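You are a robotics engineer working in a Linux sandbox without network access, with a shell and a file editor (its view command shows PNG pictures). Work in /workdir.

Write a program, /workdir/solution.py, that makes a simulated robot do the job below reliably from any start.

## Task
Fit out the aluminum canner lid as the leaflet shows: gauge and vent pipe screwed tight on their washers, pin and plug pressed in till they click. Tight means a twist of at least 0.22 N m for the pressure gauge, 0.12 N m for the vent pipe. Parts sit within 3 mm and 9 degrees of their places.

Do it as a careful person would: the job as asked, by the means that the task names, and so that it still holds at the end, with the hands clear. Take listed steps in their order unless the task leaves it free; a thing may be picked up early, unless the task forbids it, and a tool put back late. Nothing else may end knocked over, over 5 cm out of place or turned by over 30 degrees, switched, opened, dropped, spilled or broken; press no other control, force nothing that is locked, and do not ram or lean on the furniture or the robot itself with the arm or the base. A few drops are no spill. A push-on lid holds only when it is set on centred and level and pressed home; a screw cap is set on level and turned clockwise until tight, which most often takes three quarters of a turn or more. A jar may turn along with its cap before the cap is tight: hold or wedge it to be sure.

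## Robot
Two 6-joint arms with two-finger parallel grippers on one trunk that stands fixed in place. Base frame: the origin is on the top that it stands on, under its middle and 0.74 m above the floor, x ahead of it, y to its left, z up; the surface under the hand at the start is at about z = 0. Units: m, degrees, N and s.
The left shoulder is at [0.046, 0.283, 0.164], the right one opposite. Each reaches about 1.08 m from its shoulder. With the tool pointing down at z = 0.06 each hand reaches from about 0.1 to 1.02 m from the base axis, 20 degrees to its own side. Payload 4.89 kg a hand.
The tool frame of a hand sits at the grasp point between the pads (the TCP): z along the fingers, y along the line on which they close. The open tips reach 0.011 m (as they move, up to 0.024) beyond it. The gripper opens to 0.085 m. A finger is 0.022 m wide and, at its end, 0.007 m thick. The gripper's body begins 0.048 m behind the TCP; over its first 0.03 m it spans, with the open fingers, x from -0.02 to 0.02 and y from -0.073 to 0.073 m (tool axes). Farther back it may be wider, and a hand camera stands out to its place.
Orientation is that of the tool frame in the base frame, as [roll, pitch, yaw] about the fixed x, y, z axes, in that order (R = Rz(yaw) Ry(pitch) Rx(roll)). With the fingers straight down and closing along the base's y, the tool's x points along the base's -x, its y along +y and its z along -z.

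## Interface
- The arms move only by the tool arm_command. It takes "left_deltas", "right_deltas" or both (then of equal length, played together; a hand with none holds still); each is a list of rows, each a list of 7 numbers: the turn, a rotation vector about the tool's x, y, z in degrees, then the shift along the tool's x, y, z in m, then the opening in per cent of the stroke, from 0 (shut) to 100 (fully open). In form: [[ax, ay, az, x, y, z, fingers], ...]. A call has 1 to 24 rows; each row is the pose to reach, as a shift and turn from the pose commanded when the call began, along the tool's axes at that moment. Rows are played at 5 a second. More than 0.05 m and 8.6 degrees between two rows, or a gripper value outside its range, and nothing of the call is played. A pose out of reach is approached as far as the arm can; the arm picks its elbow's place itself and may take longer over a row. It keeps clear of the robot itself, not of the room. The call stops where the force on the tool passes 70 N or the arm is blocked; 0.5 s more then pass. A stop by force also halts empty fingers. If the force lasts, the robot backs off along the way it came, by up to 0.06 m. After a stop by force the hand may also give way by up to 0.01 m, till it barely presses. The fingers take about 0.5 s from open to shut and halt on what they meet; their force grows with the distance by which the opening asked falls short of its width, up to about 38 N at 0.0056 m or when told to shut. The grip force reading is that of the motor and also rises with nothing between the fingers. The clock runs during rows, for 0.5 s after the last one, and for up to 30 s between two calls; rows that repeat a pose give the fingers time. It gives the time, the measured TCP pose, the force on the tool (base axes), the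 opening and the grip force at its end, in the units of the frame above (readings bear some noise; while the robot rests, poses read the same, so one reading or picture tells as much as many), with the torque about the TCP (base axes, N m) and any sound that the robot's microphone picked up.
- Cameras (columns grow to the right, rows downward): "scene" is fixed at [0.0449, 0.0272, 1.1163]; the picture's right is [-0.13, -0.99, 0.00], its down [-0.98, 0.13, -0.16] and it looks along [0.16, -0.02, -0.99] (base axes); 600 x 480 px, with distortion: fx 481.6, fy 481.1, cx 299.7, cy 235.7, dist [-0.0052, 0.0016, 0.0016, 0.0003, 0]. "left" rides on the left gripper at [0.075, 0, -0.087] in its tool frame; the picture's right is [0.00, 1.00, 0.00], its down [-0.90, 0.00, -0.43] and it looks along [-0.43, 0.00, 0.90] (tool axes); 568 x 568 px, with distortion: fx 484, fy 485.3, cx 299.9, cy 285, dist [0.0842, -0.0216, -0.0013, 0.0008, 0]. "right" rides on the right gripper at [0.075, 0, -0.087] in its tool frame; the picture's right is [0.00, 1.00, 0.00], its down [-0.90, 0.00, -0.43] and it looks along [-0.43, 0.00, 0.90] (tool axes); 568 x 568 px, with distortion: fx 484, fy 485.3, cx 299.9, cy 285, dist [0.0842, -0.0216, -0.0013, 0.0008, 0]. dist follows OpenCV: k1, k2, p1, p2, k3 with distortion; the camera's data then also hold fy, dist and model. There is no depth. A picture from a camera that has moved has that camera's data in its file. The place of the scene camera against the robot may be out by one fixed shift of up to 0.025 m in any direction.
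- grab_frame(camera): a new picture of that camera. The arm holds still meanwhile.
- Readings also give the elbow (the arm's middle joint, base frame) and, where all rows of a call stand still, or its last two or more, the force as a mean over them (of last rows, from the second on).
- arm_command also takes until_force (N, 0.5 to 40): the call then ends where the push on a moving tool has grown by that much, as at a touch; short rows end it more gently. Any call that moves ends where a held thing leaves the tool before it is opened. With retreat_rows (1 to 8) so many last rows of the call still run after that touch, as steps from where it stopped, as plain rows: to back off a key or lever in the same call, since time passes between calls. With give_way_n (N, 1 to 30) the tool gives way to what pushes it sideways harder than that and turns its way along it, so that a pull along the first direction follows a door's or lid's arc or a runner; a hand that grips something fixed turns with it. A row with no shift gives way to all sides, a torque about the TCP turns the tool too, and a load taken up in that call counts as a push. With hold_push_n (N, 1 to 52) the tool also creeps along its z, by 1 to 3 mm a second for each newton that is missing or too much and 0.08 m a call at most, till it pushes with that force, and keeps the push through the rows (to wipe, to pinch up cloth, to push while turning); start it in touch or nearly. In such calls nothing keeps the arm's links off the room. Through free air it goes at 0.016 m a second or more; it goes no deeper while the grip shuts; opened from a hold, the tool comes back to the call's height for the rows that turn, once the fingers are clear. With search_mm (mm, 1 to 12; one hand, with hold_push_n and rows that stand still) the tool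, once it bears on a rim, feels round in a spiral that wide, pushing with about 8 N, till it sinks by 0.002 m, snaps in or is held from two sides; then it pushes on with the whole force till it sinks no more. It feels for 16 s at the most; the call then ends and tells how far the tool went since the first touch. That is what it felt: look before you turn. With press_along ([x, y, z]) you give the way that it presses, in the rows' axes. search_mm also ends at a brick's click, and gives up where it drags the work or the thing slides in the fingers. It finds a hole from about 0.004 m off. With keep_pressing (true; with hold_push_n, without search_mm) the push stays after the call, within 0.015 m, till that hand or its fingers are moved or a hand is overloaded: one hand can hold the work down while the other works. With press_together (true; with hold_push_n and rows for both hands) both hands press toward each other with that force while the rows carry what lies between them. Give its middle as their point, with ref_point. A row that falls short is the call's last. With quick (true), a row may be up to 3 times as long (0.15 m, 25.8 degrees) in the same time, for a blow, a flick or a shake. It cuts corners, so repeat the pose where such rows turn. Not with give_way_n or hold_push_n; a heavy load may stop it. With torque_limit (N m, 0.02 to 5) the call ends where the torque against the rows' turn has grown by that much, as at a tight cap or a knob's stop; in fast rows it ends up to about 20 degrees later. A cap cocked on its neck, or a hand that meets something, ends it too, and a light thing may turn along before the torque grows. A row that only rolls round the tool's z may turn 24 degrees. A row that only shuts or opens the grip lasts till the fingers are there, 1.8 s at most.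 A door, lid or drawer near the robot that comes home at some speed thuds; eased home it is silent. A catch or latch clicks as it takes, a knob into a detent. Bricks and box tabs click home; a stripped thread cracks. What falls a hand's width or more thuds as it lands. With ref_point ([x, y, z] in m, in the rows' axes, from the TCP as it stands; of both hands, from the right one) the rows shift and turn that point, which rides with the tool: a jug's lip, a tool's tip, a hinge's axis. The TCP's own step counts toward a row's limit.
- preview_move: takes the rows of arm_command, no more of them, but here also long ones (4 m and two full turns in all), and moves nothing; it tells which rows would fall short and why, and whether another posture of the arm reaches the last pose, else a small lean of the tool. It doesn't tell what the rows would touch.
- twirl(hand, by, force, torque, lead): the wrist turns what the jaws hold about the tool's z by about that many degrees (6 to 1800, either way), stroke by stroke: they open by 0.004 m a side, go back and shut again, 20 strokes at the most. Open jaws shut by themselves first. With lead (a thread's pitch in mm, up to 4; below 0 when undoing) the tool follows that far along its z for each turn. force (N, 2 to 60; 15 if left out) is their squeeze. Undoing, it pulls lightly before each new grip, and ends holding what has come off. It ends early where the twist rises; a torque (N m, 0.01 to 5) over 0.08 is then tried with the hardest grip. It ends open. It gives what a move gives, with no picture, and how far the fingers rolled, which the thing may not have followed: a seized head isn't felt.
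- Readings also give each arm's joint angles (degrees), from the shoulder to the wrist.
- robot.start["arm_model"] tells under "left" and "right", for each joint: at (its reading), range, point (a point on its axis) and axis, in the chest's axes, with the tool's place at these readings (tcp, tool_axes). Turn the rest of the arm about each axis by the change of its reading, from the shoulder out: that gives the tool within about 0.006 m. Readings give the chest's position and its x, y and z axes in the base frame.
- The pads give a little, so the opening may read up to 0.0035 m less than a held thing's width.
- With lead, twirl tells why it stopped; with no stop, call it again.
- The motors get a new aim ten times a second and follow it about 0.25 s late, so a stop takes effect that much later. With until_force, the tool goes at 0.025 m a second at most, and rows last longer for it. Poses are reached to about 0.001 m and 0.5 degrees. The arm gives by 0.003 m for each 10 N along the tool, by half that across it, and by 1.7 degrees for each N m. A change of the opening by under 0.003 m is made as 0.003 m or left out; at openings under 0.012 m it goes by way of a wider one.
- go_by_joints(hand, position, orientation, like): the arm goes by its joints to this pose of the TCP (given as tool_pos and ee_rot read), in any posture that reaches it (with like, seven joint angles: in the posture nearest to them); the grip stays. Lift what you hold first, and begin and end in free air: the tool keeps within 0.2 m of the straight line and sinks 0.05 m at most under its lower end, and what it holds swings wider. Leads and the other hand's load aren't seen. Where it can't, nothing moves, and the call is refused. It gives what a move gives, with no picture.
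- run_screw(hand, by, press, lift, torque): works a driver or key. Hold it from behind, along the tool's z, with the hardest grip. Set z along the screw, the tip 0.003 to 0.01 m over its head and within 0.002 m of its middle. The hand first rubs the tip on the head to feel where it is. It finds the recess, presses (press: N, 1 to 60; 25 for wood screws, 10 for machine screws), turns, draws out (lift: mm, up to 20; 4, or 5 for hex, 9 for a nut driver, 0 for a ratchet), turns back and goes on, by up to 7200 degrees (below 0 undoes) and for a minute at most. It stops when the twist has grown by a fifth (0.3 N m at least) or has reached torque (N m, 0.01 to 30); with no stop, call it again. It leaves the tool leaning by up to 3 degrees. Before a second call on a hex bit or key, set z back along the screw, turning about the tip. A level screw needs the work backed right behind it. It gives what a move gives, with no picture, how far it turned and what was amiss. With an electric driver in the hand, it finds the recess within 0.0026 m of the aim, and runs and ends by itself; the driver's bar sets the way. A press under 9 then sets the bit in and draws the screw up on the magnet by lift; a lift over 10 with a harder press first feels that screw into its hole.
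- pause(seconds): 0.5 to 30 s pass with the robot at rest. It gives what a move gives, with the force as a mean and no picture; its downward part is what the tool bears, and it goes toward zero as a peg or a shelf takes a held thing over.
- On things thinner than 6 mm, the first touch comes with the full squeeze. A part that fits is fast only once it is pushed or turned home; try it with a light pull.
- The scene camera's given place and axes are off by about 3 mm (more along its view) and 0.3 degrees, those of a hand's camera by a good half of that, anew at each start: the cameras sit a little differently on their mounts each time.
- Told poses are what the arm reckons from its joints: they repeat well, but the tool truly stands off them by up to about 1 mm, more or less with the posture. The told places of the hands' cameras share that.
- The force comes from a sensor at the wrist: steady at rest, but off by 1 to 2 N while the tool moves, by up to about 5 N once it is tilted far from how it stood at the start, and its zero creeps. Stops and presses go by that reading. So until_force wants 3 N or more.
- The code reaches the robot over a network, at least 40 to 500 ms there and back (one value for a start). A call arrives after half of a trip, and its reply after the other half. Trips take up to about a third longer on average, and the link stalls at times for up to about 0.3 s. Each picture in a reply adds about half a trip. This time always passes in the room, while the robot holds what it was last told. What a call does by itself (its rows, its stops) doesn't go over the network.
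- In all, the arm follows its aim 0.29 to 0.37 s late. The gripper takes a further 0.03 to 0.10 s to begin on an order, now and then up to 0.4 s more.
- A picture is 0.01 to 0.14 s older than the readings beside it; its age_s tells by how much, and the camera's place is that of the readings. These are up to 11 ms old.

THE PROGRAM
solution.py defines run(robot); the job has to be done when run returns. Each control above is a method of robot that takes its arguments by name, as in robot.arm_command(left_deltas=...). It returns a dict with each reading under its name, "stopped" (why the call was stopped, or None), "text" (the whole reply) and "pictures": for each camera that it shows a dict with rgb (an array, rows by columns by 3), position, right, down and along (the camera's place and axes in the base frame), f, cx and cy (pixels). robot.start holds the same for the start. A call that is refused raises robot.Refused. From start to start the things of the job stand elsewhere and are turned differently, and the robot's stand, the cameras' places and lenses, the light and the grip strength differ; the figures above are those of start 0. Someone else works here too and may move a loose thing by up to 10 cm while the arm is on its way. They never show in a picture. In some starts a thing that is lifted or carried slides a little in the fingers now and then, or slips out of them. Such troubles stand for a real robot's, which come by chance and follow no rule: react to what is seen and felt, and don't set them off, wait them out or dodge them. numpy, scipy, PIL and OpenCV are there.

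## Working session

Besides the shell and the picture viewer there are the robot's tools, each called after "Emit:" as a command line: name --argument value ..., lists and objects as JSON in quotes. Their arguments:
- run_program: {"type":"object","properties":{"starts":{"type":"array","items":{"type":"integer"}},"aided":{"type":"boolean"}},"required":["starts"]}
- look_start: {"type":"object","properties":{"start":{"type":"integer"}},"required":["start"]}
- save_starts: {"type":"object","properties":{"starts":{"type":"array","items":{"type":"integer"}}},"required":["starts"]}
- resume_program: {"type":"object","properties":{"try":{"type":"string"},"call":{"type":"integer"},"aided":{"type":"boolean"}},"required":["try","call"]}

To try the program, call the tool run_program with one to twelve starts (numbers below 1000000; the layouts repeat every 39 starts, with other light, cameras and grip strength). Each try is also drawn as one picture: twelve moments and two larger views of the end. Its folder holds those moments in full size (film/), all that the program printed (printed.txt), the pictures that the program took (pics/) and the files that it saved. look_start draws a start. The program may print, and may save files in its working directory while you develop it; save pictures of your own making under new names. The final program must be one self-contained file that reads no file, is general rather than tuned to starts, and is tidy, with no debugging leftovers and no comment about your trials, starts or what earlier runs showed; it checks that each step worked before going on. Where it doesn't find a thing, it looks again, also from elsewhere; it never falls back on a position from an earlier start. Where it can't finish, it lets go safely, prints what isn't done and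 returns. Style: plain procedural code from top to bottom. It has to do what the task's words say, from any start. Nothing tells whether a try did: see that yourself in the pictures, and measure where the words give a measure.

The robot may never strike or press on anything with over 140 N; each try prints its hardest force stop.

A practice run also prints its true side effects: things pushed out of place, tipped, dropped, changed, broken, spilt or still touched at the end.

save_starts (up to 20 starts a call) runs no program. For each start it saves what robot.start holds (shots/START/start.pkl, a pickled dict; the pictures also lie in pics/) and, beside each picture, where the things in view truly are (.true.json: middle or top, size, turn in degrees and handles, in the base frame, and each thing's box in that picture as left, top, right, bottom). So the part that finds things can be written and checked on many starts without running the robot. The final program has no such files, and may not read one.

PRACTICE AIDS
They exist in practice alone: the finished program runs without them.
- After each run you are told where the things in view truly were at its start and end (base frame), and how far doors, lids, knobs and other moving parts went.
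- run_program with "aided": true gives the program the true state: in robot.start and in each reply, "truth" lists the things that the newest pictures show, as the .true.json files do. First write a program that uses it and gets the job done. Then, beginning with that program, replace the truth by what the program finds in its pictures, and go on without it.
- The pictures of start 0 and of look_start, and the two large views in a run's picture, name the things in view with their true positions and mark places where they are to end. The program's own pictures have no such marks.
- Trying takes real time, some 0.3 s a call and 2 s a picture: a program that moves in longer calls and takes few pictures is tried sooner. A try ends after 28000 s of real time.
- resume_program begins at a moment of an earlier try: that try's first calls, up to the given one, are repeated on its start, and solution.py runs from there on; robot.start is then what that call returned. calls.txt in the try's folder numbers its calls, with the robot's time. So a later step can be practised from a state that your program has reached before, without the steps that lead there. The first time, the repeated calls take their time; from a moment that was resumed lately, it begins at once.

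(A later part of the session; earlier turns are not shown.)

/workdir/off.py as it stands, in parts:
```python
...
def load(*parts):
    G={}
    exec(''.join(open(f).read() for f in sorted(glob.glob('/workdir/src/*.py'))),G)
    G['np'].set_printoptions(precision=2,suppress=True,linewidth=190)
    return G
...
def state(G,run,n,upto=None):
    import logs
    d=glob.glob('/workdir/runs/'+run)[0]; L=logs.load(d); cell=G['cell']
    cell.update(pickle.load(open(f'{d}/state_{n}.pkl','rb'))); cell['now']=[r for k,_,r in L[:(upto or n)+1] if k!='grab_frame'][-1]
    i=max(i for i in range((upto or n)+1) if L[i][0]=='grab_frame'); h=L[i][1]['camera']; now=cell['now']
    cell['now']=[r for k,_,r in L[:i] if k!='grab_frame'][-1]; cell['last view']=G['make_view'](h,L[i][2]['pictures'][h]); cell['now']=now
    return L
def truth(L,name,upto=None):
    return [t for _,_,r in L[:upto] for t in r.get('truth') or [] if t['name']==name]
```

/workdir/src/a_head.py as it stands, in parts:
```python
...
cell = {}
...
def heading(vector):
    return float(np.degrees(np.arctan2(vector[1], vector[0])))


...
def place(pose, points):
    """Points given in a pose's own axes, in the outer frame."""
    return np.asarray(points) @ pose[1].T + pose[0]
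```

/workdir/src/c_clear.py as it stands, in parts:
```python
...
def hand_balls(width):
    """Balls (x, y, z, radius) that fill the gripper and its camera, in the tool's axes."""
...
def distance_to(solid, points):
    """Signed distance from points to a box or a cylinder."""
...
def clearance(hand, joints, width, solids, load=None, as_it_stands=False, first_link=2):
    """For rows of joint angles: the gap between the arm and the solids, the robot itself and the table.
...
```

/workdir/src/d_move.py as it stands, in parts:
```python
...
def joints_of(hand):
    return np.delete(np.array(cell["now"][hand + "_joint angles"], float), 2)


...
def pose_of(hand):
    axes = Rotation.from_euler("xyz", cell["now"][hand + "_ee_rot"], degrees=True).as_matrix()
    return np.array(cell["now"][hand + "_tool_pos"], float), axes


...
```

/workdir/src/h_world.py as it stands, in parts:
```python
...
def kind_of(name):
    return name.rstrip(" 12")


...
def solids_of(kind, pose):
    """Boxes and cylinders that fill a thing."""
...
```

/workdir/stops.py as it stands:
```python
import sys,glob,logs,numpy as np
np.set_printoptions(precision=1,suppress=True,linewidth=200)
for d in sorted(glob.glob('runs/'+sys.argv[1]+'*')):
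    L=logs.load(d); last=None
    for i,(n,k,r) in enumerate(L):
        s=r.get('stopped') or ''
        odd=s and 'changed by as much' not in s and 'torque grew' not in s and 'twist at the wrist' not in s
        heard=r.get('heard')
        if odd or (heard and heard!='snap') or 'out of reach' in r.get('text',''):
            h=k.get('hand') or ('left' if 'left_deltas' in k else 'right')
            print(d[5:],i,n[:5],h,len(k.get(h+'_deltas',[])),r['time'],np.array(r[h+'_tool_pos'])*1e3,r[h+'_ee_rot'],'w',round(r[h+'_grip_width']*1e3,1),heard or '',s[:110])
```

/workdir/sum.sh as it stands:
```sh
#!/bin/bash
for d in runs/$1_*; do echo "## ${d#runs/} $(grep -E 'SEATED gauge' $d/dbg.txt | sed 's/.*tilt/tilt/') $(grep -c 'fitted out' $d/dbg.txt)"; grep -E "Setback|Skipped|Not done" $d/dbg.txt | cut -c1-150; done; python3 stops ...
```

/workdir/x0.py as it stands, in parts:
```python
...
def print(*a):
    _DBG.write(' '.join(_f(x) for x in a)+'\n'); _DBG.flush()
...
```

Emit:
run_program --starts '[0,4,14,19,20,21,22,24,25,26,27,28]' --aided true

```text
start 0: the program ran to its end; ended at 1152 s after 468 calls; force stops 0; side effects: none; picture: runs/034_start0/film.png
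truly, at the start (base frame, m): aluminum lid middle [0.312, -0.088, 0.016], turned -80.0 degrees; red washer middle [0.33, -0.343, 0.028], turned -99.0 degrees; blue washer middle [0.278, -0.335, 0.028], turned -99.0 degrees; weight regulator middle [0.25, -0.435, 0.024], turned -168.0 degrees; weight ring middle [0.117, 0.142, 0.005], turned -11.0 degrees; weight ring middle [0.369, 0.325, 0.005], turned -53.0 degrees; pressure gauge middle [0.212, 0.384, 0.012], turned -151.0 degrees; vent pipe middle [0.033, 0.17, 0.009], turned -10.0 degrees; lock pin middle [0.433, 0.206, 0.009], turned 133.0 degrees; safety plug middle [0.246, -0.526, 0.01], turned 140.0 degrees; leaflet middle [0.598, -0.065, 0.133], turned -91.0 degrees; fitting block middle [0.29, 0.15, 0.009], turned -90.0 degrees; washer block middle [0.278, -0.335, 0.013], turned -99.0 degrees
truly, at the end (base frame, m): aluminum lid middle [0.31, -0.087, 0.016], turned -79.0 degrees; weight regulator middle [0.263, -0.097, 0.072], turned -133.0 degrees; weight ring middle [0.263, -0.097, 0.068], turned -43.0 degrees; pressure gauge middle [0.35, -0.08, 0.063], turned -80.0 degrees; lock pin middle [0.292, -0.016, 0.03], turned 59.0 degrees; safety plug middle [0.32, -0.161, 0.032], turned -178.0 degrees

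start 4: the program ran to its end; ended at 574 s after 257 calls; force stops 0; side effects: none; picture: runs/034_start4/film.png
truly, at the start (base frame, m): aluminum lid middle [0.324, 0.029, 0.016], turned 83.0 degrees; red washer middle [0.415, -0.234, 0.028], turned -94.0 degrees; blue washer middle [0.363, -0.23, 0.028], turned -94.0 degrees; weight ring middle [0.074, 0.293, 0.005], turned 156.0 degrees; pressure gauge middle [0.497, 0.287, 0.012], turned 128.0 degrees; vent pipe middle [0.318, 0.371, 0.009], turned -75.0 degrees; lock pin middle [0.143, 0.251, 0.009], turned 69.0 degrees; safety plug middle [0.224, -0.184, 0.01], turned 26.0 degrees; leaflet middle [0.685, 0.102, 0.133], turned -86.0 degrees; fitting block middle [0.34, 0.3, 0.009], turned -90.0 degrees; washer block middle [0.363, -0.23, 0.013], turned -94.0 degrees
truly, at the end (base frame, m): aluminum lid middle [0.324, 0.029, 0.016], turned 83.0 degrees; weight regulator middle [0.102, -0.31, 0.024], turned 56.0 degrees; weight ring middle [0.276, 0.494, 0.005], turned 59.0 degrees; pressure gauge middle [0.497, 0.287, 0.012], turned 128.0 degrees; vent pipe middle [0.318, 0.371, 0.009], turned -75.0 degrees

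start 14: the program ran to its end; ended at 1025 s after 407 calls; force stops 0; side effects: none; picture: runs/034_start14/film.png
truly, at the start (base frame, m): aluminum lid middle [0.356, -0.046, 0.016], turned -81.0 degrees; red washer middle [0.403, -0.34, 0.028], turned -105.0 degrees; blue washer middle [0.353, -0.326, 0.028], turned -105.0 degrees; weight regulator middle [0.159, -0.135, 0.024], turned -99.0 degrees; weight ring middle [0.343, 0.342, 0.005], turned 49.0 degrees; weight ring middle [0.294, 0.414, 0.005], turned 73.0 degrees; pressure gauge middle [0.462, 0.187, 0.041], turned -111.0 degrees; vent pipe middle [0.19, 0.37, 0.009], turned -134.0 degrees; lock pin middle [0.248, 0.317, 0.009], turned 86.0 degrees; safety plug middle [0.16, -0.324, 0.01], turned 29.0 degrees; leaflet middle [0.64, -0.136, 0.133], turned -89.0 degrees; washer block middle [0.353, -0.326, 0.013], turned -105.0 degrees
truly, at the end (base frame, m): aluminum lid middle [0.355, -0.047, 0.016], turned -81.0 degrees; weight ring middle [0.307, -0.055, 0.068], turned 52.0 degrees

start 19: the program ran to its end; ended at 1919 s after 722 calls; force stops 0; side effects: none; picture: runs/034_start19/film.png
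truly, at the start (base frame, m): aluminum lid middle [0.36, -0.072, 0.016], turned -93.0 degrees; red washer middle [0.461, -0.307, 0.028], turned -73.0 degrees; blue washer middle [0.411, -0.322, 0.028], turned -73.0 degrees; weight regulator middle [0.145, -0.092, 0.024], turned -62.0 degrees; weight ring middle [0.182, 0.194, 0.005], turned -63.0 degrees; weight ring middle [0.357, 0.318, 0.005], turned -81.0 degrees; pressure gauge middle [0.137, 0.088, 0.012], turned -20.0 degrees; vent pipe middle [0.282, 0.283, 0.009], turned 147.0 degrees; lock pin middle [0.413, 0.355, 0.009], turned 77.0 degrees; safety plug middle [0.116, -0.148, 0.01], turned 78.0 degrees; leaflet middle [0.701, 0.022, 0.133], turned -86.0 degrees; washer block middle [0.411, -0.322, 0.013], turned -73.0 degrees; fitting block middle [0.34, 0.2, 0.009], turned -90.0 degrees
truly, at the end (base frame, m): aluminum lid middle [0.359, -0.073, 0.016], turned -92.0 degrees; red washer middle [0.401, -0.074, 0.032], turned -43.0 degrees; blue washer middle [0.311, -0.07, 0.031], turned -119.0 degrees; pressure gauge middle [0.386, -0.006, 0.052], turned -108.0 degrees; vent pipe middle [0.311, -0.071, 0.046], turned -143.0 degrees; lock pin middle [0.358, 0.001, 0.03], turned 42.0 degrees; safety plug middle [0.352, -0.147, 0.032], turned 105.0 degrees

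start 20: the program ran to its end; ended at 1165 s after 430 calls; force stops 0; side effects: none; picture: runs/034_start20/film.png
truly, at the start (base frame, m): aluminum lid middle [0.291, -0.119, 0.016], turned -176.0 degrees; red washer middle [0.315, -0.339, 0.028], turned -72.0 degrees; blue washer middle [0.265, -0.355, 0.028], turned -72.0 degrees; weight regulator middle [0.301, -0.473, 0.024], turned -119.0 degrees; weight ring middle [0.441, 0.267, 0.005], turned -133.0 degrees; weight ring middle [0.489, 0.085, 0.005], turned -40.0 degrees; pressure gauge middle [0.203, 0.248, 0.012], turned -55.0 degrees; vent pipe middle [0.367, 0.28, 0.009], turned -38.0 degrees; lock pin middle [0.209, 0.351, 0.009], turned -177.0 degrees; safety plug middle [0.202, -0.466, 0.01], turned -24.0 degrees; leaflet middle [0.598, -0.196, 0.133], turned -89.0 degrees
truly, at the end (base frame, m): aluminum lid middle [0.29, -0.118, 0.016], turned -176.0 degrees; red washer middle [0.293, -0.16, 0.031], turned -128.0 degrees; weight regulator middle [0.287, -0.07, 0.072], turned -41.0 degrees; weight ring middle [0.287, -0.071, 0.068], turned 169.0 degrees; weight ring middle [0.287, -0.07, 0.058], turned -67.0 degrees; pressure gauge middle [0.293, -0.16, 0.063], turned -175.0 degrees; vent pipe middle [0.287, -0.07, 0.046], turned -64.0 degrees; lock pin middle [0.364, -0.109, 0.03], turned 80.0 degrees; safety plug middle [0.216, -0.12, 0.032], turned 54.0 degrees

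start 21: the program ran to its end; ended at 899 s after 390 calls; force stops 0; side effects: none; picture: runs/034_start21/film.png
truly, at the start (base frame, m): aluminum lid middle [0.376, -0.154, 0.016], turned -94.0 degrees; red washer middle [0.471, -0.397, 0.028], turned -96.0 degrees; blue washer middle [0.419, -0.392, 0.028], turned -96.0 degrees; weight regulator middle [0.384, -0.479, 0.024], turned -62.0 degrees; weight ring middle [0.076, -0.069, 0.005], turned -131.0 degrees; weight ring middle [0.429, 0.234, 0.005], turned -109.0 degrees; pressure gauge middle [0.326, 0.189, 0.012], turned -178.0 degrees; vent pipe middle [0.171, 0.04, 0.009], turned 55.0 degrees; lock pin middle [0.176, 0.169, 0.009], turned -178.0 degrees; safety plug middle [0.16, -0.177, 0.01], turned 159.0 degrees; leaflet middle [0.676, -0.203, 0.133], turned -86.0 degrees; washer block middle [0.419, -0.392, 0.013], turned -96.0 degrees; fitting block middle [0.34, 0.1, 0.009], turned -90.0 degrees
truly, at the end (base frame, m): aluminum lid middle [0.375, -0.153, 0.016], turned -94.0 degrees; red washer middle [0.416, -0.156, 0.031], turned -60.0 degrees; weight regulator middle [0.327, -0.151, 0.072], turned -5.0 degrees; weight ring middle [0.326, -0.151, 0.068], turned 30.0 degrees; weight ring middle [0.327, -0.151, 0.058], turned -143.0 degrees; pressure gauge middle [0.416, -0.156, 0.063], turned -95.0 degrees; lock pin middle [0.376, -0.079, 0.03], turned 69.0 degrees; safety plug middle [0.365, -0.227, 0.031], turned -175.0 degrees

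start 22: the program ran to its end; ended at 1616 s after 651 calls; force stops 0; side effects: none; picture: runs/034_start22/film.png
truly, at the start (base frame, m): aluminum lid middle [0.23, -0.045, 0.016], turned 1.0 degrees; red washer middle [0.326, -0.264, 0.028], turned -56.0 degrees; blue washer middle [0.283, -0.293, 0.028], turned -56.0 degrees; weight regulator middle [0.184, -0.466, 0.024], turned 65.0 degrees; weight ring middle [0.499, 0.22, 0.005], turned -84.0 degrees; weight ring middle [0.089, 0.209, 0.005], turned -12.0 degrees; vent pipe middle [0.382, 0.155, 0.009], turned 85.0 degrees; lock pin middle [0.267, 0.412, 0.009], turned -150.0 degrees; safety plug middle [0.277, -0.379, 0.01], turned -110.0 degrees; leaflet middle [0.61, -0.157, 0.133], turned -95.0 degrees; fitting block middle [0.277, 0.213, 0.009], turned -92.0 degrees; washer block middle [0.283, -0.293, 0.013], turned -56.0 degrees
truly, at the end (base frame, m): aluminum lid middle [0.228, -0.046, 0.016], turned 1.0 degrees; red washer middle [0.227, -0.004, 0.031], turned 30.0 degrees; blue washer middle [0.229, -0.094, 0.031], turned 12.0 degrees; weight ring middle [0.499, 0.22, 0.005], turned -84.0 degrees; pressure gauge middle [0.227, -0.004, 0.063], turned 1.0 degrees; vent pipe middle [0.229, -0.094, 0.046], turned -82.0 degrees; lock pin middle [0.154, -0.051, 0.03], turned -122.0 degrees; safety plug middle [0.302, -0.048, 0.032], turned 102.0 degrees

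start 24: the program ran to its end; ended at 399 s after 186 calls; force stops 0; side effects: none; picture: runs/034_start24/film.png
truly, at the start (base frame, m): aluminum lid middle [0.304, -0.041, 0.016], turned -168.0 degrees; red washer middle [0.434, -0.311, 0.028], turned -101.0 degrees; blue washer middle [0.383, -0.301, 0.028], turned -101.0 degrees; weight regulator middle [0.249, -0.366, 0.024], turned -63.0 degrees; weight ring middle [0.111, 0.176, 0.005], turned 138.0 degrees; weight ring middle [0.193, 0.256, 0.005], turned 101.0 degrees; pressure gauge middle [0.215, 0.338, 0.012], turned 92.0 degrees; vent pipe middle [0.559, 0.165, 0.009], turned 167.0 degrees; safety plug middle [0.27, -0.447, 0.01], turned 30.0 degrees; leaflet middle [0.648, -0.163, 0.133], turned -102.0 degrees; fitting block middle [0.34, 0.2, 0.009], turned -90.0 degrees; washer block middle [0.383, -0.301, 0.013], turned -101.0 degrees
truly, at the end (base frame, m): aluminum lid middle [0.304, -0.041, 0.016], turned -168.0 degrees; red washer middle [0.434, -0.311, 0.028], turned -101.0 degrees; weight ring middle [0.111, 0.176, 0.005], turned 138.0 degrees; weight ring middle [0.193, 0.256, 0.005], turned 101.0 degrees; pressure gauge middle [0.215, 0.338, 0.012], turned 92.0 degrees; lock pin middle [0.255, 0.261, 0.009], turned 162.0 degrees; safety plug middle [0.231, -0.053, 0.031], turned 57.0 degrees

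start 25: the program ran to its end; ended at 970 s after 405 calls; force stops 0; side effects: none; picture: runs/034_start25/film.png
truly, at the start (base frame, m): aluminum lid middle [0.439, -0.156, 0.016], turned 91.0 degrees; red washer middle [0.441, -0.435, 0.028], turned -97.0 degrees; blue washer middle [0.389, -0.429, 0.028], turned -97.0 degrees; weight regulator middle [0.421, -0.573, 0.024], turned -111.0 degrees; weight ring middle [0.431, 0.225, 0.005], turned -80.0 degrees; weight ring middle [0.118, 0.031, 0.005], turned 135.0 degrees; pressure gauge middle [0.14, 0.226, 0.012], turned 170.0 degrees; vent pipe middle [0.473, 0.067, 0.009], turned 127.0 degrees; lock pin middle [0.36, 0.265, 0.009], turned -150.0 degrees; safety plug middle [0.18, -0.271, 0.01], turned -85.0 degrees; leaflet middle [0.706, -0.14, 0.133], turned -89.0 degrees; washer block middle [0.389, -0.429, 0.013], turned -97.0 degrees; fitting block middle [0.34, 0.1, 0.009], turned -90.0 degrees
truly, at the end (base frame, m): aluminum lid middle [0.438, -0.157, 0.016], turned 90.0 degrees; red washer middle [0.396, -0.157, 0.031], turned -57.0 degrees; weight regulator middle [0.486, -0.156, 0.072], turned -45.0 degrees; weight ring middle [0.486, -0.156, 0.058], turned -110.0 degrees; weight ring middle [0.487, -0.156, 0.068], turned -150.0 degrees; pressure gauge middle [0.397, -0.157, 0.063], turned 92.0 degrees; lock pin middle [0.443, -0.23, 0.03], turned -44.0 degrees; safety plug middle [0.442, -0.082, 0.031], turned -55.0 degrees

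start 26: the program ran to its end; ended at 1137 s after 450 calls; force stops 0; side effects: none; picture: runs/034_start26/film.png
truly, at the start (base frame, m): aluminum lid middle [0.306, -0.061, 0.016], turned 163.0 degrees; red washer middle [0.384, -0.304, 0.028], turned -90.0 degrees; blue washer middle [0.332, -0.304, 0.028], turned -90.0 degrees; weight regulator middle [0.388, -0.459, 0.024], turned 40.0 degrees; weight ring middle [0.174, 0.175, 0.005], turned 98.0 degrees; weight ring middle [0.472, 0.341, 0.005], turned 57.0 degrees; pressure gauge middle [0.392, 0.29, 0.012], turned -176.0 degrees; vent pipe middle [0.548, 0.1, 0.009], turned -91.0 degrees; lock pin middle [0.393, 0.373, 0.009], turned 10.0 degrees; safety plug middle [0.322, -0.406, 0.01], turned -31.0 degrees; leaflet middle [0.661, -0.157, 0.133], turned -86.0 degrees; fitting block middle [0.34, 0.2, 0.009], turned -90.0 degrees; washer block middle [0.332, -0.304, 0.013], turned -90.0 degrees
truly, at the end (base frame, m): aluminum lid middle [0.304, -0.062, 0.016], turned 163.0 degrees; red washer middle [0.292, -0.102, 0.031], turned -119.0 degrees; weight regulator middle [0.317, -0.016, 0.072], turned 114.0 degrees; weight ring middle [0.317, -0.016, 0.068], turned 82.0 degrees; weight ring middle [0.317, -0.016, 0.058], turned 17.0 degrees; pressure gauge middle [0.292, -0.101, 0.063], turned 163.0 degrees; lock pin middle [0.376, -0.079, 0.03], turned 54.0 degrees

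start 27: the program ran to its end; ended at 930 s after 406 calls; force stops 0; side effects: none; picture: runs/034_start27/film.png
truly, at the start (base frame, m): aluminum lid middle [0.355, -0.095, 0.016], turned 77.0 degrees; red washer middle [0.392, -0.358, 0.028], turned -93.0 degrees; blue washer middle [0.34, -0.355, 0.028], turned -93.0 degrees; weight ring middle [0.262, 0.298, 0.005], turned 87.0 degrees; weight ring middle [0.229, 0.239, 0.005], turned 7.0 degrees; pressure gauge middle [0.43, 0.19, 0.012], turned 73.0 degrees; vent pipe middle [0.335, 0.247, 0.009], turned 173.0 degrees; lock pin middle [0.381, 0.291, 0.009], turned 106.0 degrees; safety plug middle [0.294, -0.436, 0.01], turned -112.0 degrees; leaflet middle [0.647, -0.136, 0.133], turned -93.0 degrees; fitting block middle [0.331, 0.153, 0.009], turned -89.0 degrees; washer block middle [0.34, -0.355, 0.013], turned -93.0 degrees
truly, at the end (base frame, m): aluminum lid middle [0.353, -0.095, 0.016], turned 77.0 degrees; weight ring middle [0.4, -0.106, 0.068], turned 59.0 degrees; weight ring middle [0.4, -0.106, 0.058], turned -20.0 degrees

start 28: the program ran to its end; ended at 993 s after 410 calls; force stops 0; side effects: none; picture: runs/034_start28/film.png
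truly, at the start (base frame, m): aluminum lid middle [0.359, -0.061, 0.016], turned -9.0 degrees; red washer middle [0.295, -0.276, 0.028], turned -74.0 degrees; blue washer middle [0.245, -0.29, 0.028], turned -74.0 degrees; weight regulator middle [0.32, -0.473, 0.024], turned 158.0 degrees; weight ring middle [0.466, 0.224, 0.005], turned -69.0 degrees; weight ring middle [0.396, 0.401, 0.005], turned 77.0 degrees; pressure gauge middle [0.462, 0.187, 0.017], turned 18.0 degrees; vent pipe middle [0.22, 0.284, 0.009], turned -67.0 degrees; lock pin middle [0.258, 0.14, 0.009], turned -48.0 degrees; safety plug middle [0.301, -0.396, 0.01], turned 13.0 degrees; leaflet middle [0.663, -0.079, 0.133], turned -90.0 degrees; fitting block middle [0.34, 0.2, 0.009], turned -90.0 degrees; washer block middle [0.245, -0.29, 0.013], turned -74.0 degrees
truly, at the end (base frame, m): aluminum lid middle [0.357, -0.061, 0.016], turned -10.0 degrees; weight regulator middle [0.349, -0.109, 0.072], turned -121.0 degrees; weight ring middle [0.349, -0.109, 0.068], turned -108.0 degrees; weight ring middle [0.349, -0.11, 0.058], turned -8.0 degrees; pressure gauge middle [0.364, -0.02, 0.063], turned -9.0 degrees; lock pin middle [0.283, -0.053, 0.031], turned 104.0 degrees; safety plug middle [0.429, -0.078, 0.031], turned 33.0 degrees
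```

```bash
cd /workdir && ./sum.sh 034
```

```text
## 034_start0 tilt 0 0 yaw -80.0 -80 1
## 034_start14 tilt 0 0 yaw -83.0 -81 1
## 034_start19  0
Setback with the gauge: the gauge is no longer where it was.
Setback with the gauge: the fingers missed the gauge.
Setback with the gauge: the gauge has slipped out of the fingers.
Setback with the gauge: the gauge is not to be found.
Setback with the gauge: the gauge is not to be found.
Not done: gauge, regulator, ring 1, ring 2.
## 034_start20 tilt 0 0 yaw -175.0 -176 1
Setback with the plug: the seat of the plug is not to be seen.
## 034_start21 tilt 0 0 yaw -95.0 -93 1
## 034_start22 tilt 0 0 yaw 1.0 1 0
Setback with the plug: the plug has slipped out of the fingers.
Setback with the gauge: the gauge has slipped out of the fingers.
Setback with the gauge: the gauge is no longer where it was.
Setback with the gauge: the gauge does not go in.
Setback with the regulator: the fingers missed the regulator.
Setback with the regulator: the fingers missed the regulator.
Setback with the regulator: the regulator has slipped out of the fingers.
Setback with the regulator: the fingers missed the regulator.
Setback with the regulator: the fingers missed the regulator.
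Not done: regulator, ring 1, ring 2.
## 034_start24  0
Setback with the pin: the fingers missed the pin.
Setback with the pin: the fingers missed the pin.
Setback with the pin: the fingers missed the pin.
Setback with the pin: the fingers missed the pin.
Setback with the pin: the fingers missed the pin.
Not done: pin, blue washer, red washer, vent, gauge, regulator, ring 1, ring 2.
## 034_start25 tilt 0 0 yaw 92.0 91 1
## 034_start26 tilt 0 0 yaw 163.0 163 1
Setback with the ring 1: the fingers missed the ring 1.
## 034_start27 tilt 0 0 yaw 76.0 77 1
## 034_start28 tilt 0 0 yaw -9.0 -9 1
## 034_start4  0
Setback with the red washer: the red washer has slipped out of the fingers.
Setback with the red washer: the fingers missed the red washer.
Setback with the red washer: the fingers missed the red washer.
Setback with the red washer: the fingers missed the red washer.
Setback with the red washer: the fingers missed the red washer.
Not done: red washer, vent, gauge, regulator, ring 1, ring 2.
034_start22 95 arm_c right 24 254.8 [ 552.7 -431.7  297.6] [173.7, 16.3, -57.0] w 12.8 thud stopped in row 13 (right hand): the held thing left the tool; the commanded pose is now the measur
034_start22 357 arm_c right 24 923.5 [351.9 381.4 141.4] [166.7, -7.7, -162.4] w 45.2  stopped in row 13 (right hand): the held thing left the tool; the commanded pose is now the measured on
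034_start22 622 arm_c right 7 1553.6 [311.6 -57.3  82.7] [179.3, -13.7, -41.9] w 10.4  stopped in row 3 (right hand): the held thing left the tool; the commanded pose is now the measured one
034_start4 172 arm_c left 14 383.2 [297.4  22.2  84.2] [179.9, 0.1, 142.7] w 16.9  stopped in row 14 (left hand): the held thing left the tool; the commanded pose is now the measured one
```

```bash
cd /workdir && cat sec.sh; echo; grep -n "" runs/034_start24/dbg.txt | sed -n '/===== pin/,$p' | cut -c1-200 | head -40
```

```text
#!/bin/bash
# sec.sh run pattern [maxlines] : prints the debug sections whose header matches
awk -v p="$2" '/^=====/{on=($0 ~ p)} on' runs/$1*/dbg.txt | cut -c1-${4:-150} | head -${3:-60}

35:===== pin # 106 t 230 wall 494 cpu 14
36:  inspect pin 0.83 0.83 [254.5 260.7 8.5] [0.0 0.0 -0.3] 90 0.5
37:      true-belief [0.5 0.3 0.5] tilt 90 90 yaw 162.0 72
38:  pick pin right 0.83 [-0.3 -0.2 0.0] lean 20 open 0.029 worth 0.59
39:      true-belief [0.8 0.4 0.5] tilt 90 90 yaw 162.0 72
40:     touch 9.6 push [-0.7 0.2 3.2] moved -0.2
41:  at [ 3.4 -0.8  9.1] |#120 p [277.0 253.6 37.5] F [-0.4 -1.0 -0.5] Tz -0.03 w 29.1  
42:  gripped |#120 p [277.0 253.6 37.5] F [-0.4 -1.0 -0.5] Tz -0.03 w 29.1  
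43:Setback with the pin: the fingers missed the pin.
44:===== pin # 123 t 276 wall 579 cpu 16
45:  inspect pin 0.91 0.91 [254.5 260.3 8.5] [-0.0 0.0 0.2] 90 0.3
46:      true-belief [0.5 0.7 0.5] tilt 90 90 yaw 162.0 71
47:  pick pin right 0.87 [-0.1 0.1 0.0] lean 10 open 0.029 worth 0.53
48:      true-belief [0.6 0.6 0.5] tilt 90 90 yaw 162.0 73
49:     touch 9.2 push [-0.9 0.2 3.3] moved -0.1
50:  at [ 1.1 -0.9  9.2] |#133 p [271.3 254.1 37.4] F [-0.1 -0.6 0.1] Tz -0.01 w 29.1  
51:  gripped |#133 p [271.3 254.1 37.4] F [-0.1 -0.6 0.1] Tz -0.01 w 29.1  
52:Setback with the pin: the fingers missed the pin.
53:===== pin # 136 t 301 wall 631 cpu 17
54:  inspect pin 0.9 0.91 [254.3 260.5 8.5] [0.0 0.0 -0.5] 90 0.4
55:      true-belief [0.7 0.5 0.5] tilt 90 90 yaw 162.0 72
56:  pick pin right 0.87 [-0.1 -0.1 0.0] lean 10 open 0.029 worth 0.57
57:      true-belief [0.8 0.6 0.5] tilt 90 90 yaw 162.0 72
58:     touch 9.2 push [-0.9 0.6 1.9] moved 0.1
59:     touch 9.1 push [-0.3 0.3 1.7] moved -0.0
60:     touch 9.1 push [-0.6 0.3 1.6] moved -0.1
61:     touch 9.3 push [0.1 2.6 1.8] moved 0.0
62:     touch 9.1 push [0.4 1.1 2.2] moved -0.0
63:  at [ 1.8 -1.   9. ] |#154 p [271.8 254.3 37.2] F [0.3 0.5 -0.3] Tz 0.01 w 29.1  
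64:  gripped |#154 p [271.8 254.3 37.2] F [0.3 0.5 -0.3] Tz 0.01 w 29.1  
65:Setback with the pin: the fingers missed the pin.
66:===== pin # 157 t 333 wall 700 cpu 19
67:  inspect pin 0.91 0.91 [254.4 260.5 8.5] [-0.0 0.0 -0.3] 90 0.2
68:      true-belief [0.6 0.5 0.5] tilt 90 90 yaw 162.0 72
69:  pick pin right 0.87 [-0.1 0.2 0.0] lean 10 open 0.029 worth 0.56
70:      true-belief [0.7 0.4 0.5] tilt 90 90 yaw 162.0 72
71:     touch 9.0 push [0.0 -0.8 2.5] moved -0.2
72:  at [ 1.5 -0.7  9.1] |#167 p [271.7 254.5 37.3] F [0.2 0.0 -0.7] Tz 0.01 w 29.1  
73:  gripped |#167 p [271.7 254.5 37.3] F [0.2 0.0 -0.7] Tz 0.01 w 29.1  
74:Setback with the pin: the fingers missed the pin.
```

```bash
cd /workdir && sed -n '/===== red washer/,$p' runs/034_start4/dbg.txt | cut -c1-200 | head -50
```

```text
===== red washer # 158 t 353 wall 723 cpu 20
  inspect red washer 0.83 0.84 [414.9 -233.5 27.5] [0.0 0.0 -0.4] 0 0.0
      true-belief [0.1 -0.5 0.5] tilt 0 0 yaw -94.0 0
  pick red washer left 0.85 [0.0 0.1 0.0] lean 0 open 0.038 worth 2.59
      true-belief [0.1 -0.7 0.5] tilt 0 0 yaw -94.0 -5
     touch 3.7 push [0.4 -0.5 2.4] moved 0.1
  at [ 0.1 -0.  -0.3] |#169 p [415.0 -233.5 49.5] F [0.4 -0.9 0.5] Tz -0.01 w 38.0  
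  gripped |#170 p [414.9 -233.4 50.9] F [-0.2 -0.1 3.1] Tz 0.0 w 24.7  
     inhand gripped (tool) [-0.3 -0.5 0.6] tilt 0 0 z [26.0 29.0]
     inhand lifted (tool) [-0.4 -0.5 1.5] tilt 0 0 z [85.0 88.0]
  peek [15.9 -12.2 30.0] 0
Setback with the red washer: the red washer has slipped out of the fingers.
===== red washer # 173 t 384 wall 794 cpu 22
  survey for red washer
  inspect red washer 0.84 0.85 [306.7 25.4 31.5] [-0.0 0.0 -0.1] 0 0.0
      true-belief [0.3 -0.4 1.5] tilt 5 0 yaw -161.0 0
  pick red washer right 0.85 [0.2 -0.2 0.0] lean 0 open 0.038 worth 2.65
      true-belief [0.1 -0.2 1.5] tilt 5 0 yaw -161.0 0
     touch 5.0 push [0.2 -1.0 2.5] moved 0.1
  at [-0.2 -0.   1. ] |#206 p [306.5 25.4 54.8] F [0.0 -0.4 0.6] Tz 0.0 w 38.0  
  gripped |#207 p [306.5 26.3 57.6] F [-1.8 0.3 6.9] Tz 0.0 w 17.2  
Setback with the red washer: the fingers missed the red washer.
===== red washer # 210 t 476 wall 981 cpu 34
  inspect red washer 0.83 0.84 [308.9 23.8 31.5] [-0.1 0.1 -0.6] 0 0.0
      true-belief [0.1 0.2 1.5] tilt 5 0 yaw -164.0 0
  pick red washer right 0.84 [0.0 -0.2 0.0] lean 0 open 0.038 worth 2.65
      true-belief [0.0 0.4 1.5] tilt 5 0 yaw -164.0 0
     touch 4.8 push [0.4 -1.0 2.6] moved 0.0
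  at [ 0.1 -0.1  0.8] |#221 p [309.0 23.7 54.6] F [0.3 -0.3 0.2] Tz 0.01 w 38.0  
  gripped |#222 p [309.3 23.8 56.9] F [-1.4 -0.4 6.0] Tz -0.01 w 17.2  
Setback with the red washer: the fingers missed the red washer.
===== red washer # 225 t 505 wall 1045 cpu 37
  inspect red washer 0.81 0.85 [312.3 20.3 31.5] [0.3 0.0 -1.4] 0 0.0
      true-belief [-0.3 -0.3 0.5] tilt 0 0 yaw -170.0 0
  pick red washer right 0.85 [-0.2 -0.6 0.0] lean 0 open 0.038 worth 2.65
      true-belief [-0.1 0.2 0.5] tilt 0 0 yaw -170.0 0
     touch 4.8 push [-0.9 -0.4 2.4] moved -0.1
  at [ 0.4 -0.   0.9] |#236 p [312.7 20.3 54.7] F [-0.6 0.4 0.4] Tz -0.01 w 38.0  
  gripped |#237 p [312.7 20.5 56.9] F [-1.2 0.0 6.4] Tz -0.03 w 16.9  
Setback with the red washer: the fingers missed the red washer.
===== red washer # 240 t 534 wall 1110 cpu 40
  inspect red washer 0.83 0.85 [315.4 17.1 31.5] [0.2 -0.2 -1.0] 0 0.0
      true-belief [-0.4 -0.1 0.5] tilt 0 0 yaw -170.0 0
  pick red washer right 0.86 [-0.2 -0.6 0.0] lean 0 open 0.038 worth 2.65
      true-belief [-0.2 0.5 0.5] tilt 0 0 yaw -170.0 0
     touch 4.9 push [0.2 -0.8 2.4] moved 0.2
  at [0.7 0.3 0.7] |#251 p [316.1 17.4 54.5] F [0.5 0.1 1.0] Tz 0.0 w 37.7  
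  gripped |#252 p [316.0 17.9 57.0] F [-1.2 0.0 7.1] Tz -0.01 w 16.9  
Setback with the red washer: the fingers missed the red washer.
===== end # 255 t 563 wall 1182 cpu 43
```

```bash
cd /workdir && ls runs/034_start24/ runs/034_start24/pics | tr '\n' ' ' | cut -c1-1500; echo; head -12 runs/034_start24/dbg.txt | cut -c1-400
```

```text
runs/034_start24/: calls.txt dbg.txt film film.png log.pkl pics printed.txt solution.py state_1.pkl state_106.pkl state_123.pkl state_136.pkl state_157.pkl state_170.pkl state_183.pkl state_63.pkl  runs/034_start24/pics: 000_left.json 000_left.png 000_right.json 000_right.png 000_scene.json 000_scene.png 009_left.json 009_left.png 012_left.json 012_left.png 014_left.json 014_left.png 017_left.json 017_left.png 026_right.json 026_right.png 029_right.json 029_right.png 031_right.json 031_right.png 034_right.json 034_right.png 038_right.json 038_right.png 041_right.json 041_right.png 043_right.json 043_right.png 046_right.json 046_right.png 048_right.json 048_right.png 051_right.json 051_right.png 053_right.json 053_right.png 056_right.json 056_right.png 065_left.json 065_left.png 067_left.json 067_left.png 070_left.json 070_left.png 072_left.json 072_left.png 074_left.json 074_left.png 077_left.json 077_left.png 079_left.json 079_left.png 082_left.json 082_left.png 086_left.json 086_left.png 090_left.json 090_left.png 092_left.json 092_left.png 100_left.json 100_left.png 132_left.json 132_left.png 135_left.json 135_left.png 138_left.json 138_left.png 145_right.json 145_right.png 155_right.json 155_right.png 157_right.json 157_right.png 160_right.json 160_right.png 169_right.json 169_right.png 172_right.json 172_right.png 174_right.json 174_right.png 192_right.json 192_right.png 194_right.json 194_right.png 197_right.json 197_right.png 206_right.json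 206_right.png 208_right.json

===== plug # 1 t 1 wall 1 cpu 0
mount right 32 [1.5 0.1 -0.2 -0.1 -0.0 0.1 303.7 -41.3 -168.0] 0.29
mount left 32 [0.8 -1.0 -0.4 0.0 -0.1 -0.1 303.8 -41.0 -167.7] 0.32
{'leaflet': [594, -152, 50], 'block 1': [342, 199, 9], 'block 2': [385, -302, 9], 'ring 1': [111, 176, 5], 'ring 2': [193, 256, 5], 'plug': [268, -448, 10], 'pin': [255, 260, 8], 'gauge': [216, 337, 12], 'red washer': [434, -312, 28], 'blue washer': [384, -302, 28], 'regulator': [248, -365, 24], 'vent': [558, 163, 9], 'bar 1': [384, -301, 22], 'bar 2': [435, -311, 22]}
===== plug # 63 t 161 wall 323 cpu 12
  inspect plug 0.85 0.85 [269.3 -447.6 10.0] [-0.1 -0.2 -0.6] 0 0.0
      true-belief [0.7 0.6 0.0] tilt 0 0 yaw 30.0 0
  pick plug left 0.86 [0.1 -0.2 0.0] lean 0 open 0.034 worth 2.91
      true-belief [0.6 0.8 0.0] tilt 0 0 yaw 30.0 0
  at [ 0.3 -0.1  0.1] |#72 p [269.6 -447.7 34.9] F [0.0 0.2 0.7] Tz 0.01 w 34.5  
  gripped |#73 p [269.5 -447.7 35.1] F [-0.1 0.2 0.9] Tz 0.01 w 20.7  
     inhand gripped (tool) [0.9 -0.2 0.3] tilt 0 0 z [0.0 20.0]
```

View /workdir/runs/034_start24/film.png

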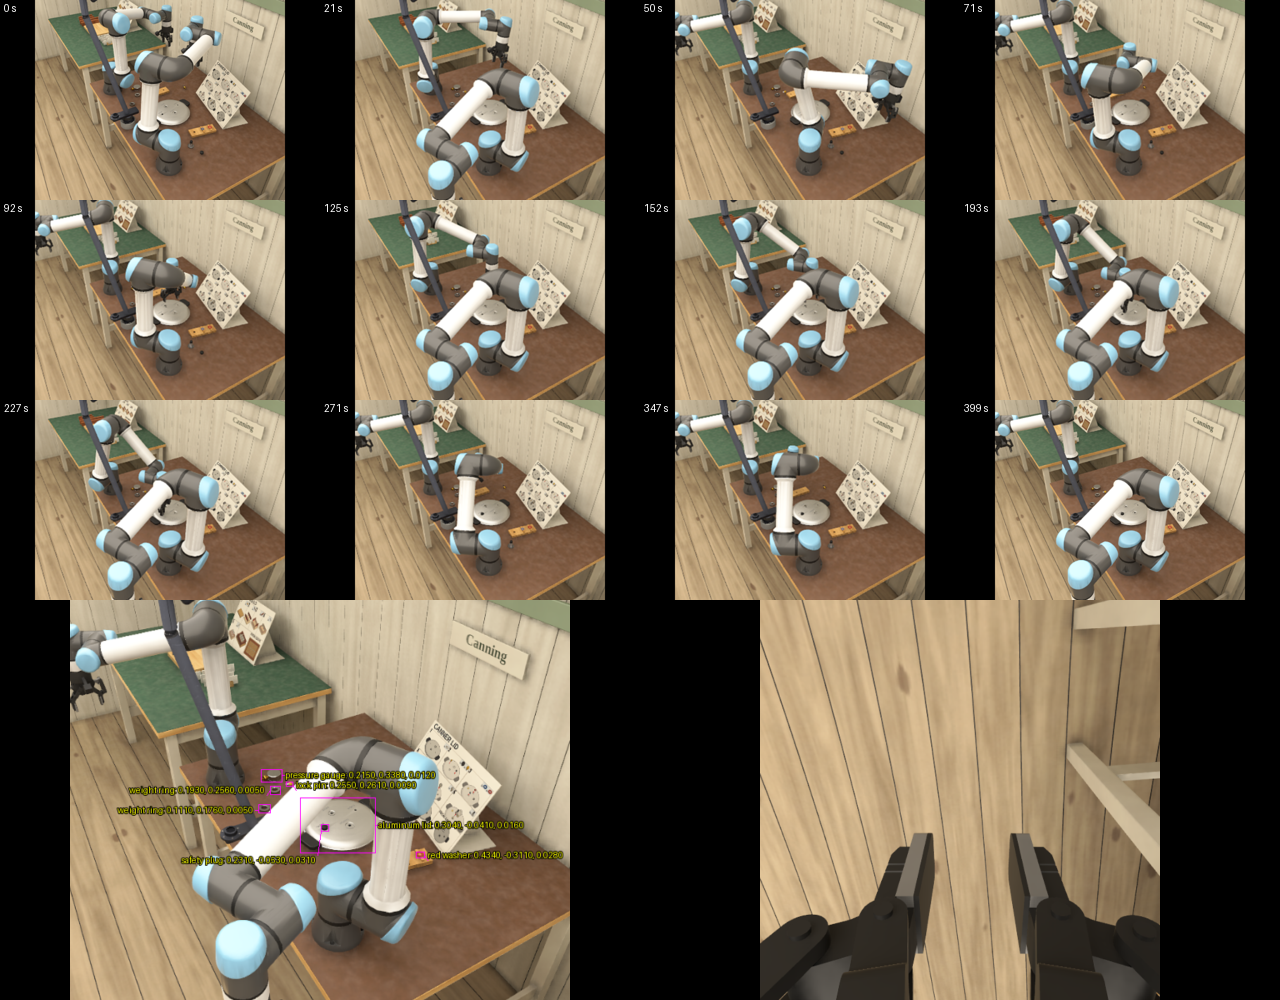

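```bash
cd /workdir && python -c "
import cv2,numpy as np
ims=[cv2.imread(f'runs/034_start24/pics/{n}_right.png') for n in (160,174)]
cv2.imwrite('v/a.png',np.hstack(ims))"; sed -n 112,124p runs/034_start24/calls.txt | cut -c1-250
```

```text
112 251.0 s arm_command
113 257.3 s arm_command
114 262.8 s arm_command
115 266.0 s arm_command
116 266.2 s grab_frame
117 267.7 s arm_command
118 269.7 s arm_command
119 270.9 s arm_command
120 272.1 s arm_command
121 273.3 s arm_command
122 275.2 s arm_command
123 276.3 s arm_command
124 278.8 s arm_command
```

View /workdir/v/a.png

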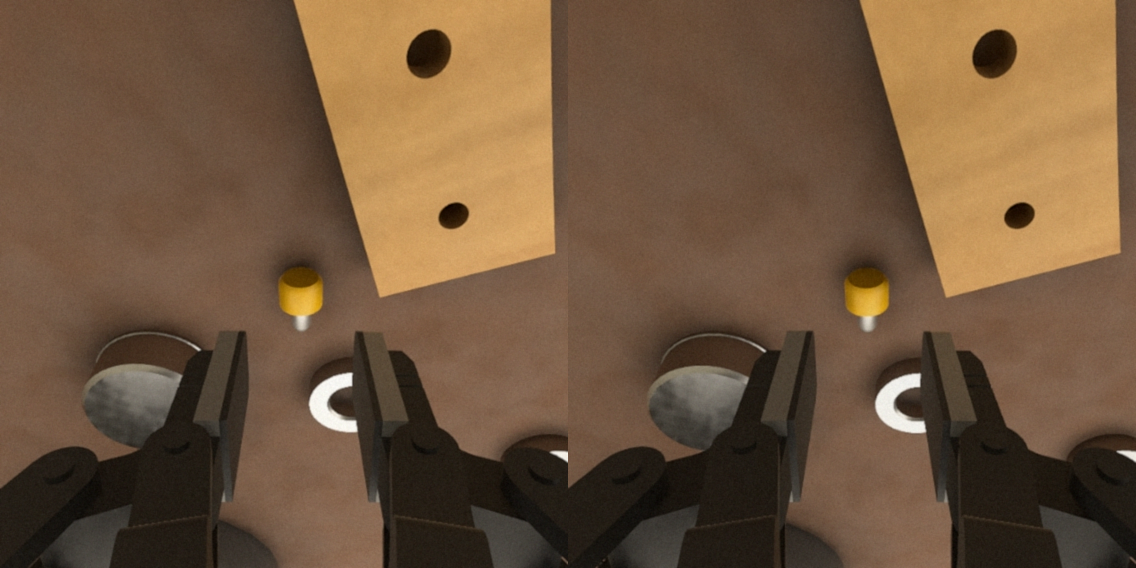

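```bash
cd /workdir && cat > t34.py <<'E'
import off,numpy as np
G=off.load(); globals().update({k:v for k,v in G.items() if not k.startswith('__')})
L=off.state(G,'034_start24',123,133)
b=cell['things']['block 1']; print(b[0],heading(b[1][:,0]),off.truth(L,'fitting block')[-1])
q=joints_of('right'); print(q,pose_of('right'))
for n,p in cell['things'].items():
    if n!='leaflet': print(n,clearance('right',q,0.029,solids_of(kind_of(n),p)))
t=pose_of('right'); B=hand_balls(0.029); P=place(t,B[:,:3]); d=distance_to(solids_of('block',b)[0],P)-B[:,3]; i=d.argmin(); print(d[i],P[i],B[i])
print((P[:,2]-B[:,3]).min())
E
python t34.py
```

```text
[0.34 0.2  0.  ] 1.7712826102241948 {'name': 'fitting block', 'centre': [0.34, 0.2, 0.009], 'size': [0.06, 0.17, 0.018], 'yaw': -90.0, 'tilt': 0, 'foot_top_z': [0.0, 0.018]}
[  58.4   38.8   84.6  121.3   80.6 -103.1] (array([0.27, 0.25, 0.04]), array([[ 0.93, -0.32, -0.16],
       [-0.32, -0.95,  0.06],
       [-0.17, -0.  , -0.99]]))
block 1 [0.01]
block 2 [0.08]
ring 1 [0.08]
ring 2 [0.04]
plug [0.08]
pin [0.01]
gauge [0.04]
red washer [0.08]
blue washer [0.08]
regulator [0.08]
vent [0.08]
bar 1 [0.08]
bar 2 [0.08]
0.005357428138562364 [0.27 0.24 0.02] [0.01 0.02 0.02 0.  ]
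0.012772199824419583
```

```bash
cd /workdir && ls runs/034_start4/pics | grep png | tail -9 | tr '\n' ' '; python -c "
import cv2,numpy as np,glob
f=sorted(glob.glob('runs/034_start4/pics/*.png'))
cv2.imwrite('v/a.png',np.hstack([cv2.imread(x) for x in (f[-7],f[-1])]))"; sed -n '/===== gauge/,$p' runs/034_start19/dbg.txt | cut -c1-190 | head -70
```

```text
252_right.png 254_right.png 256_right.png 268_right.png 270_right.png 272_right.png 284_right.png 286_right.png 288_right.png ===== gauge # 236 t 630 wall 1381 cpu 28
  inspect gauge 0.87 0.9 [136.9 86.6 11.7] [-0.2 0.3 -1.4] 90 0.8
      true-belief [0.1 1.4 0.3] tilt 90 90 yaw -20.0 -20
  pick gauge left 0.0 [-5.4 -1.0 0.0] lean 10 open 0.066 worth 0.96
      true-belief [-18.5 56.4 0.3] tilt 90 90 yaw -24.0 -14
Setback with the gauge: the gauge is no longer where it was.
===== gauge # 247 t 668 wall 1447 cpu 30
  inspect gauge 0.58 0.59 [110.1 116.1 11.7] [0.3 0.3 -1.5] 90 0.5
      true-belief [2.9 25.9 0.3] tilt 90 90 yaw -24.0 -161
  pick gauge right 0.6 [0.9 -0.2 0.0] lean 30 open 0.066 worth 1.35
      true-belief [2.0 26.1 0.3] tilt 90 90 yaw -24.0 -162
  at [-0.1  0.1 -0.3] |#259 p [105.0 131.0 24.1] F [0.7 2.0 -0.5] Tz -0.09 w 65.9  
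  gripped |#260 p [104.9 131.0 24.1] F [1.0 2.1 -0.1] Tz -0.1 w 54.4  
     inhand gripped (tool) [-20.2 -10.3 -12.4] tilt 90 90 z [0.0 23.0]
     inhand lifted (tool) [-20.4 -10.4 -11.8] tilt 90 90 z [61.0 84.0]
  peek [0.0 0.0 30.0] 0
     inhand peek (tool) [-19.3 -10.1 -11.1] tilt 137 0 z [51.0 148.0]
  hole [-0.2 -1.3 0.0]
  roll 0.0 [0.0 0.0 0.0]
  insert 0 0 short -4.0 |#269 p [396.0 188.9 59.2] F [-3.1 -1.3 -1.7] Tz -0.29 w 54.4  
     inhand  (tool) [-18.9 -10.1 -12.2] tilt 137 0 z [18.0 115.0]
  inspect gauge 0.45 0.58 [385.5 196.6 47.5] [-0.1 -2.7 -10.7] 0 5.2
      true-belief [13.5 5.4 8.5] tilt 144 0 yaw 49.0 95
  face 1.0 0.117 0.6
  pick gauge right 0.65 [2.9 -2.0 0.0] lean 5 open 0.035 worth 3.76
      true-belief [10.7 10.2 19.2] tilt 144 5 yaw 49.0 -107
     touch 37.4 push [-2.0 1.2 -5.1] moved -0.2
     touch 38.1 push [-1.8 0.3 -7.4] moved 0.4
     touch 37.8 push [-2.5 1.1 -9.0] moved 0.1
     touch 37.8 push [-1.8 0.3 -7.9] moved 0.2
     touch 37.7 push [-1.8 0.1 -8.3] moved 0.1
     touch 37.8 push [-2.8 1.4 -8.5] moved 0.3
     touch 37.6 push [-2.5 2.2 -8.1] moved 0.0
     touch 37.7 push [-2.1 0.5 -8.2] moved 0.1
  at [ 0.8  3.7 37.5] |#296 p [387.2 200.6 110.1] F [0.8 0.4 4.3] Tz 0.01 w 35.5  
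  gripped |#296 p [387.2 200.6 110.1] F [0.8 0.4 4.3] Tz 0.01 w 35.5  
Setback with the gauge: the fingers missed the gauge.
===== gauge # 299 t 776 wall 1679 cpu 34
  inspect gauge 0.44 0.61 [385.7 192.5 47.5] [-0.7 3.5 -12.1] 0 7.6
      true-belief [12.3 10.5 8.5] tilt 144 0 yaw 51.0 89
  face 1.0 0.123 0.6
  pick gauge right 0.77 [0.1 -4.1 0.0] lean 8 open 0.035 worth 3.44
      true-belief [12.9 11.1 20.6] tilt 144 8 yaw 51.0 -112
  at [-0.4  0.   0.1] |#309 p [387.9 192.6 71.2] F [0.0 0.2 -0.3] Tz 0.05 w 35.5  
  gripped |#310 p [387.9 192.7 71.5] F [-0.1 0.4 0.2] Tz 0.06 w 23.0  
     inhand gripped (tool) [-14.3 -0.2 -19.5] tilt 143 8 z [6.0 106.0]
     inhand lifted (tool) [-14.4 0.4 -19.7] tilt 143 7 z [66.0 166.0]
  peek [0.2 20.0 30.0] 0
     inhand peek (tool) [-14.4 0.3 -20.3] tilt 140 0 z [64.0 162.0]
  seen red washer 0.75 [-2.2 -2.2 0.0]
  offset [-1.7 -1.5 0.0]
  insert 0 0 short -3.6 |#316 p [400.4 -74.7 94.9] F [-0.4 0.4 -1.8] Tz 0.03 w 22.7  
     inhand  (tool) [-14.7 -0.3 -20.1] tilt 140 0 z [30.0 128.0]
  stroke 210 |#321 p [400.6 -74.6 94.3] F [-0.2 0.1 -0.2] Tz 0.03 w 14.4  
Setback with the gauge: the gauge has slipped out of the fingers.
===== gauge # 325 t 831 wall 1804 cpu 36
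  survey for gauge
  survey for gauge
  inspect gauge 0.22 0.25 [159.5 -116.4 40.5] [-1.2 -0.2 1.2] 0 2.0
      true-belief [226.5 110.4 11.5] tilt 72 0 yaw -108.0 95
  survey for gauge
  inspect gauge 0.21 0.26 [133.0 -81.7 11.7] [0.0 -2.3 -3.7] 90 22.1
      true-belief [253.0 75.7 40.3] tilt 72 90 yaw -108.0 47
  survey for gauge
  survey for gauge
Setback with the gauge: the gauge is not to be found.
===== gauge # 526 t 1370 wall 2827 cpu 103
  inspect gauge 0.23 0.29 [368.5 324.5 11.7] [1.5 0.2 -7.8] 90 20.1
      true-belief [17.5 -330.5 40.3] tilt 72 90 yaw -108.0 -53
  survey for gauge
```

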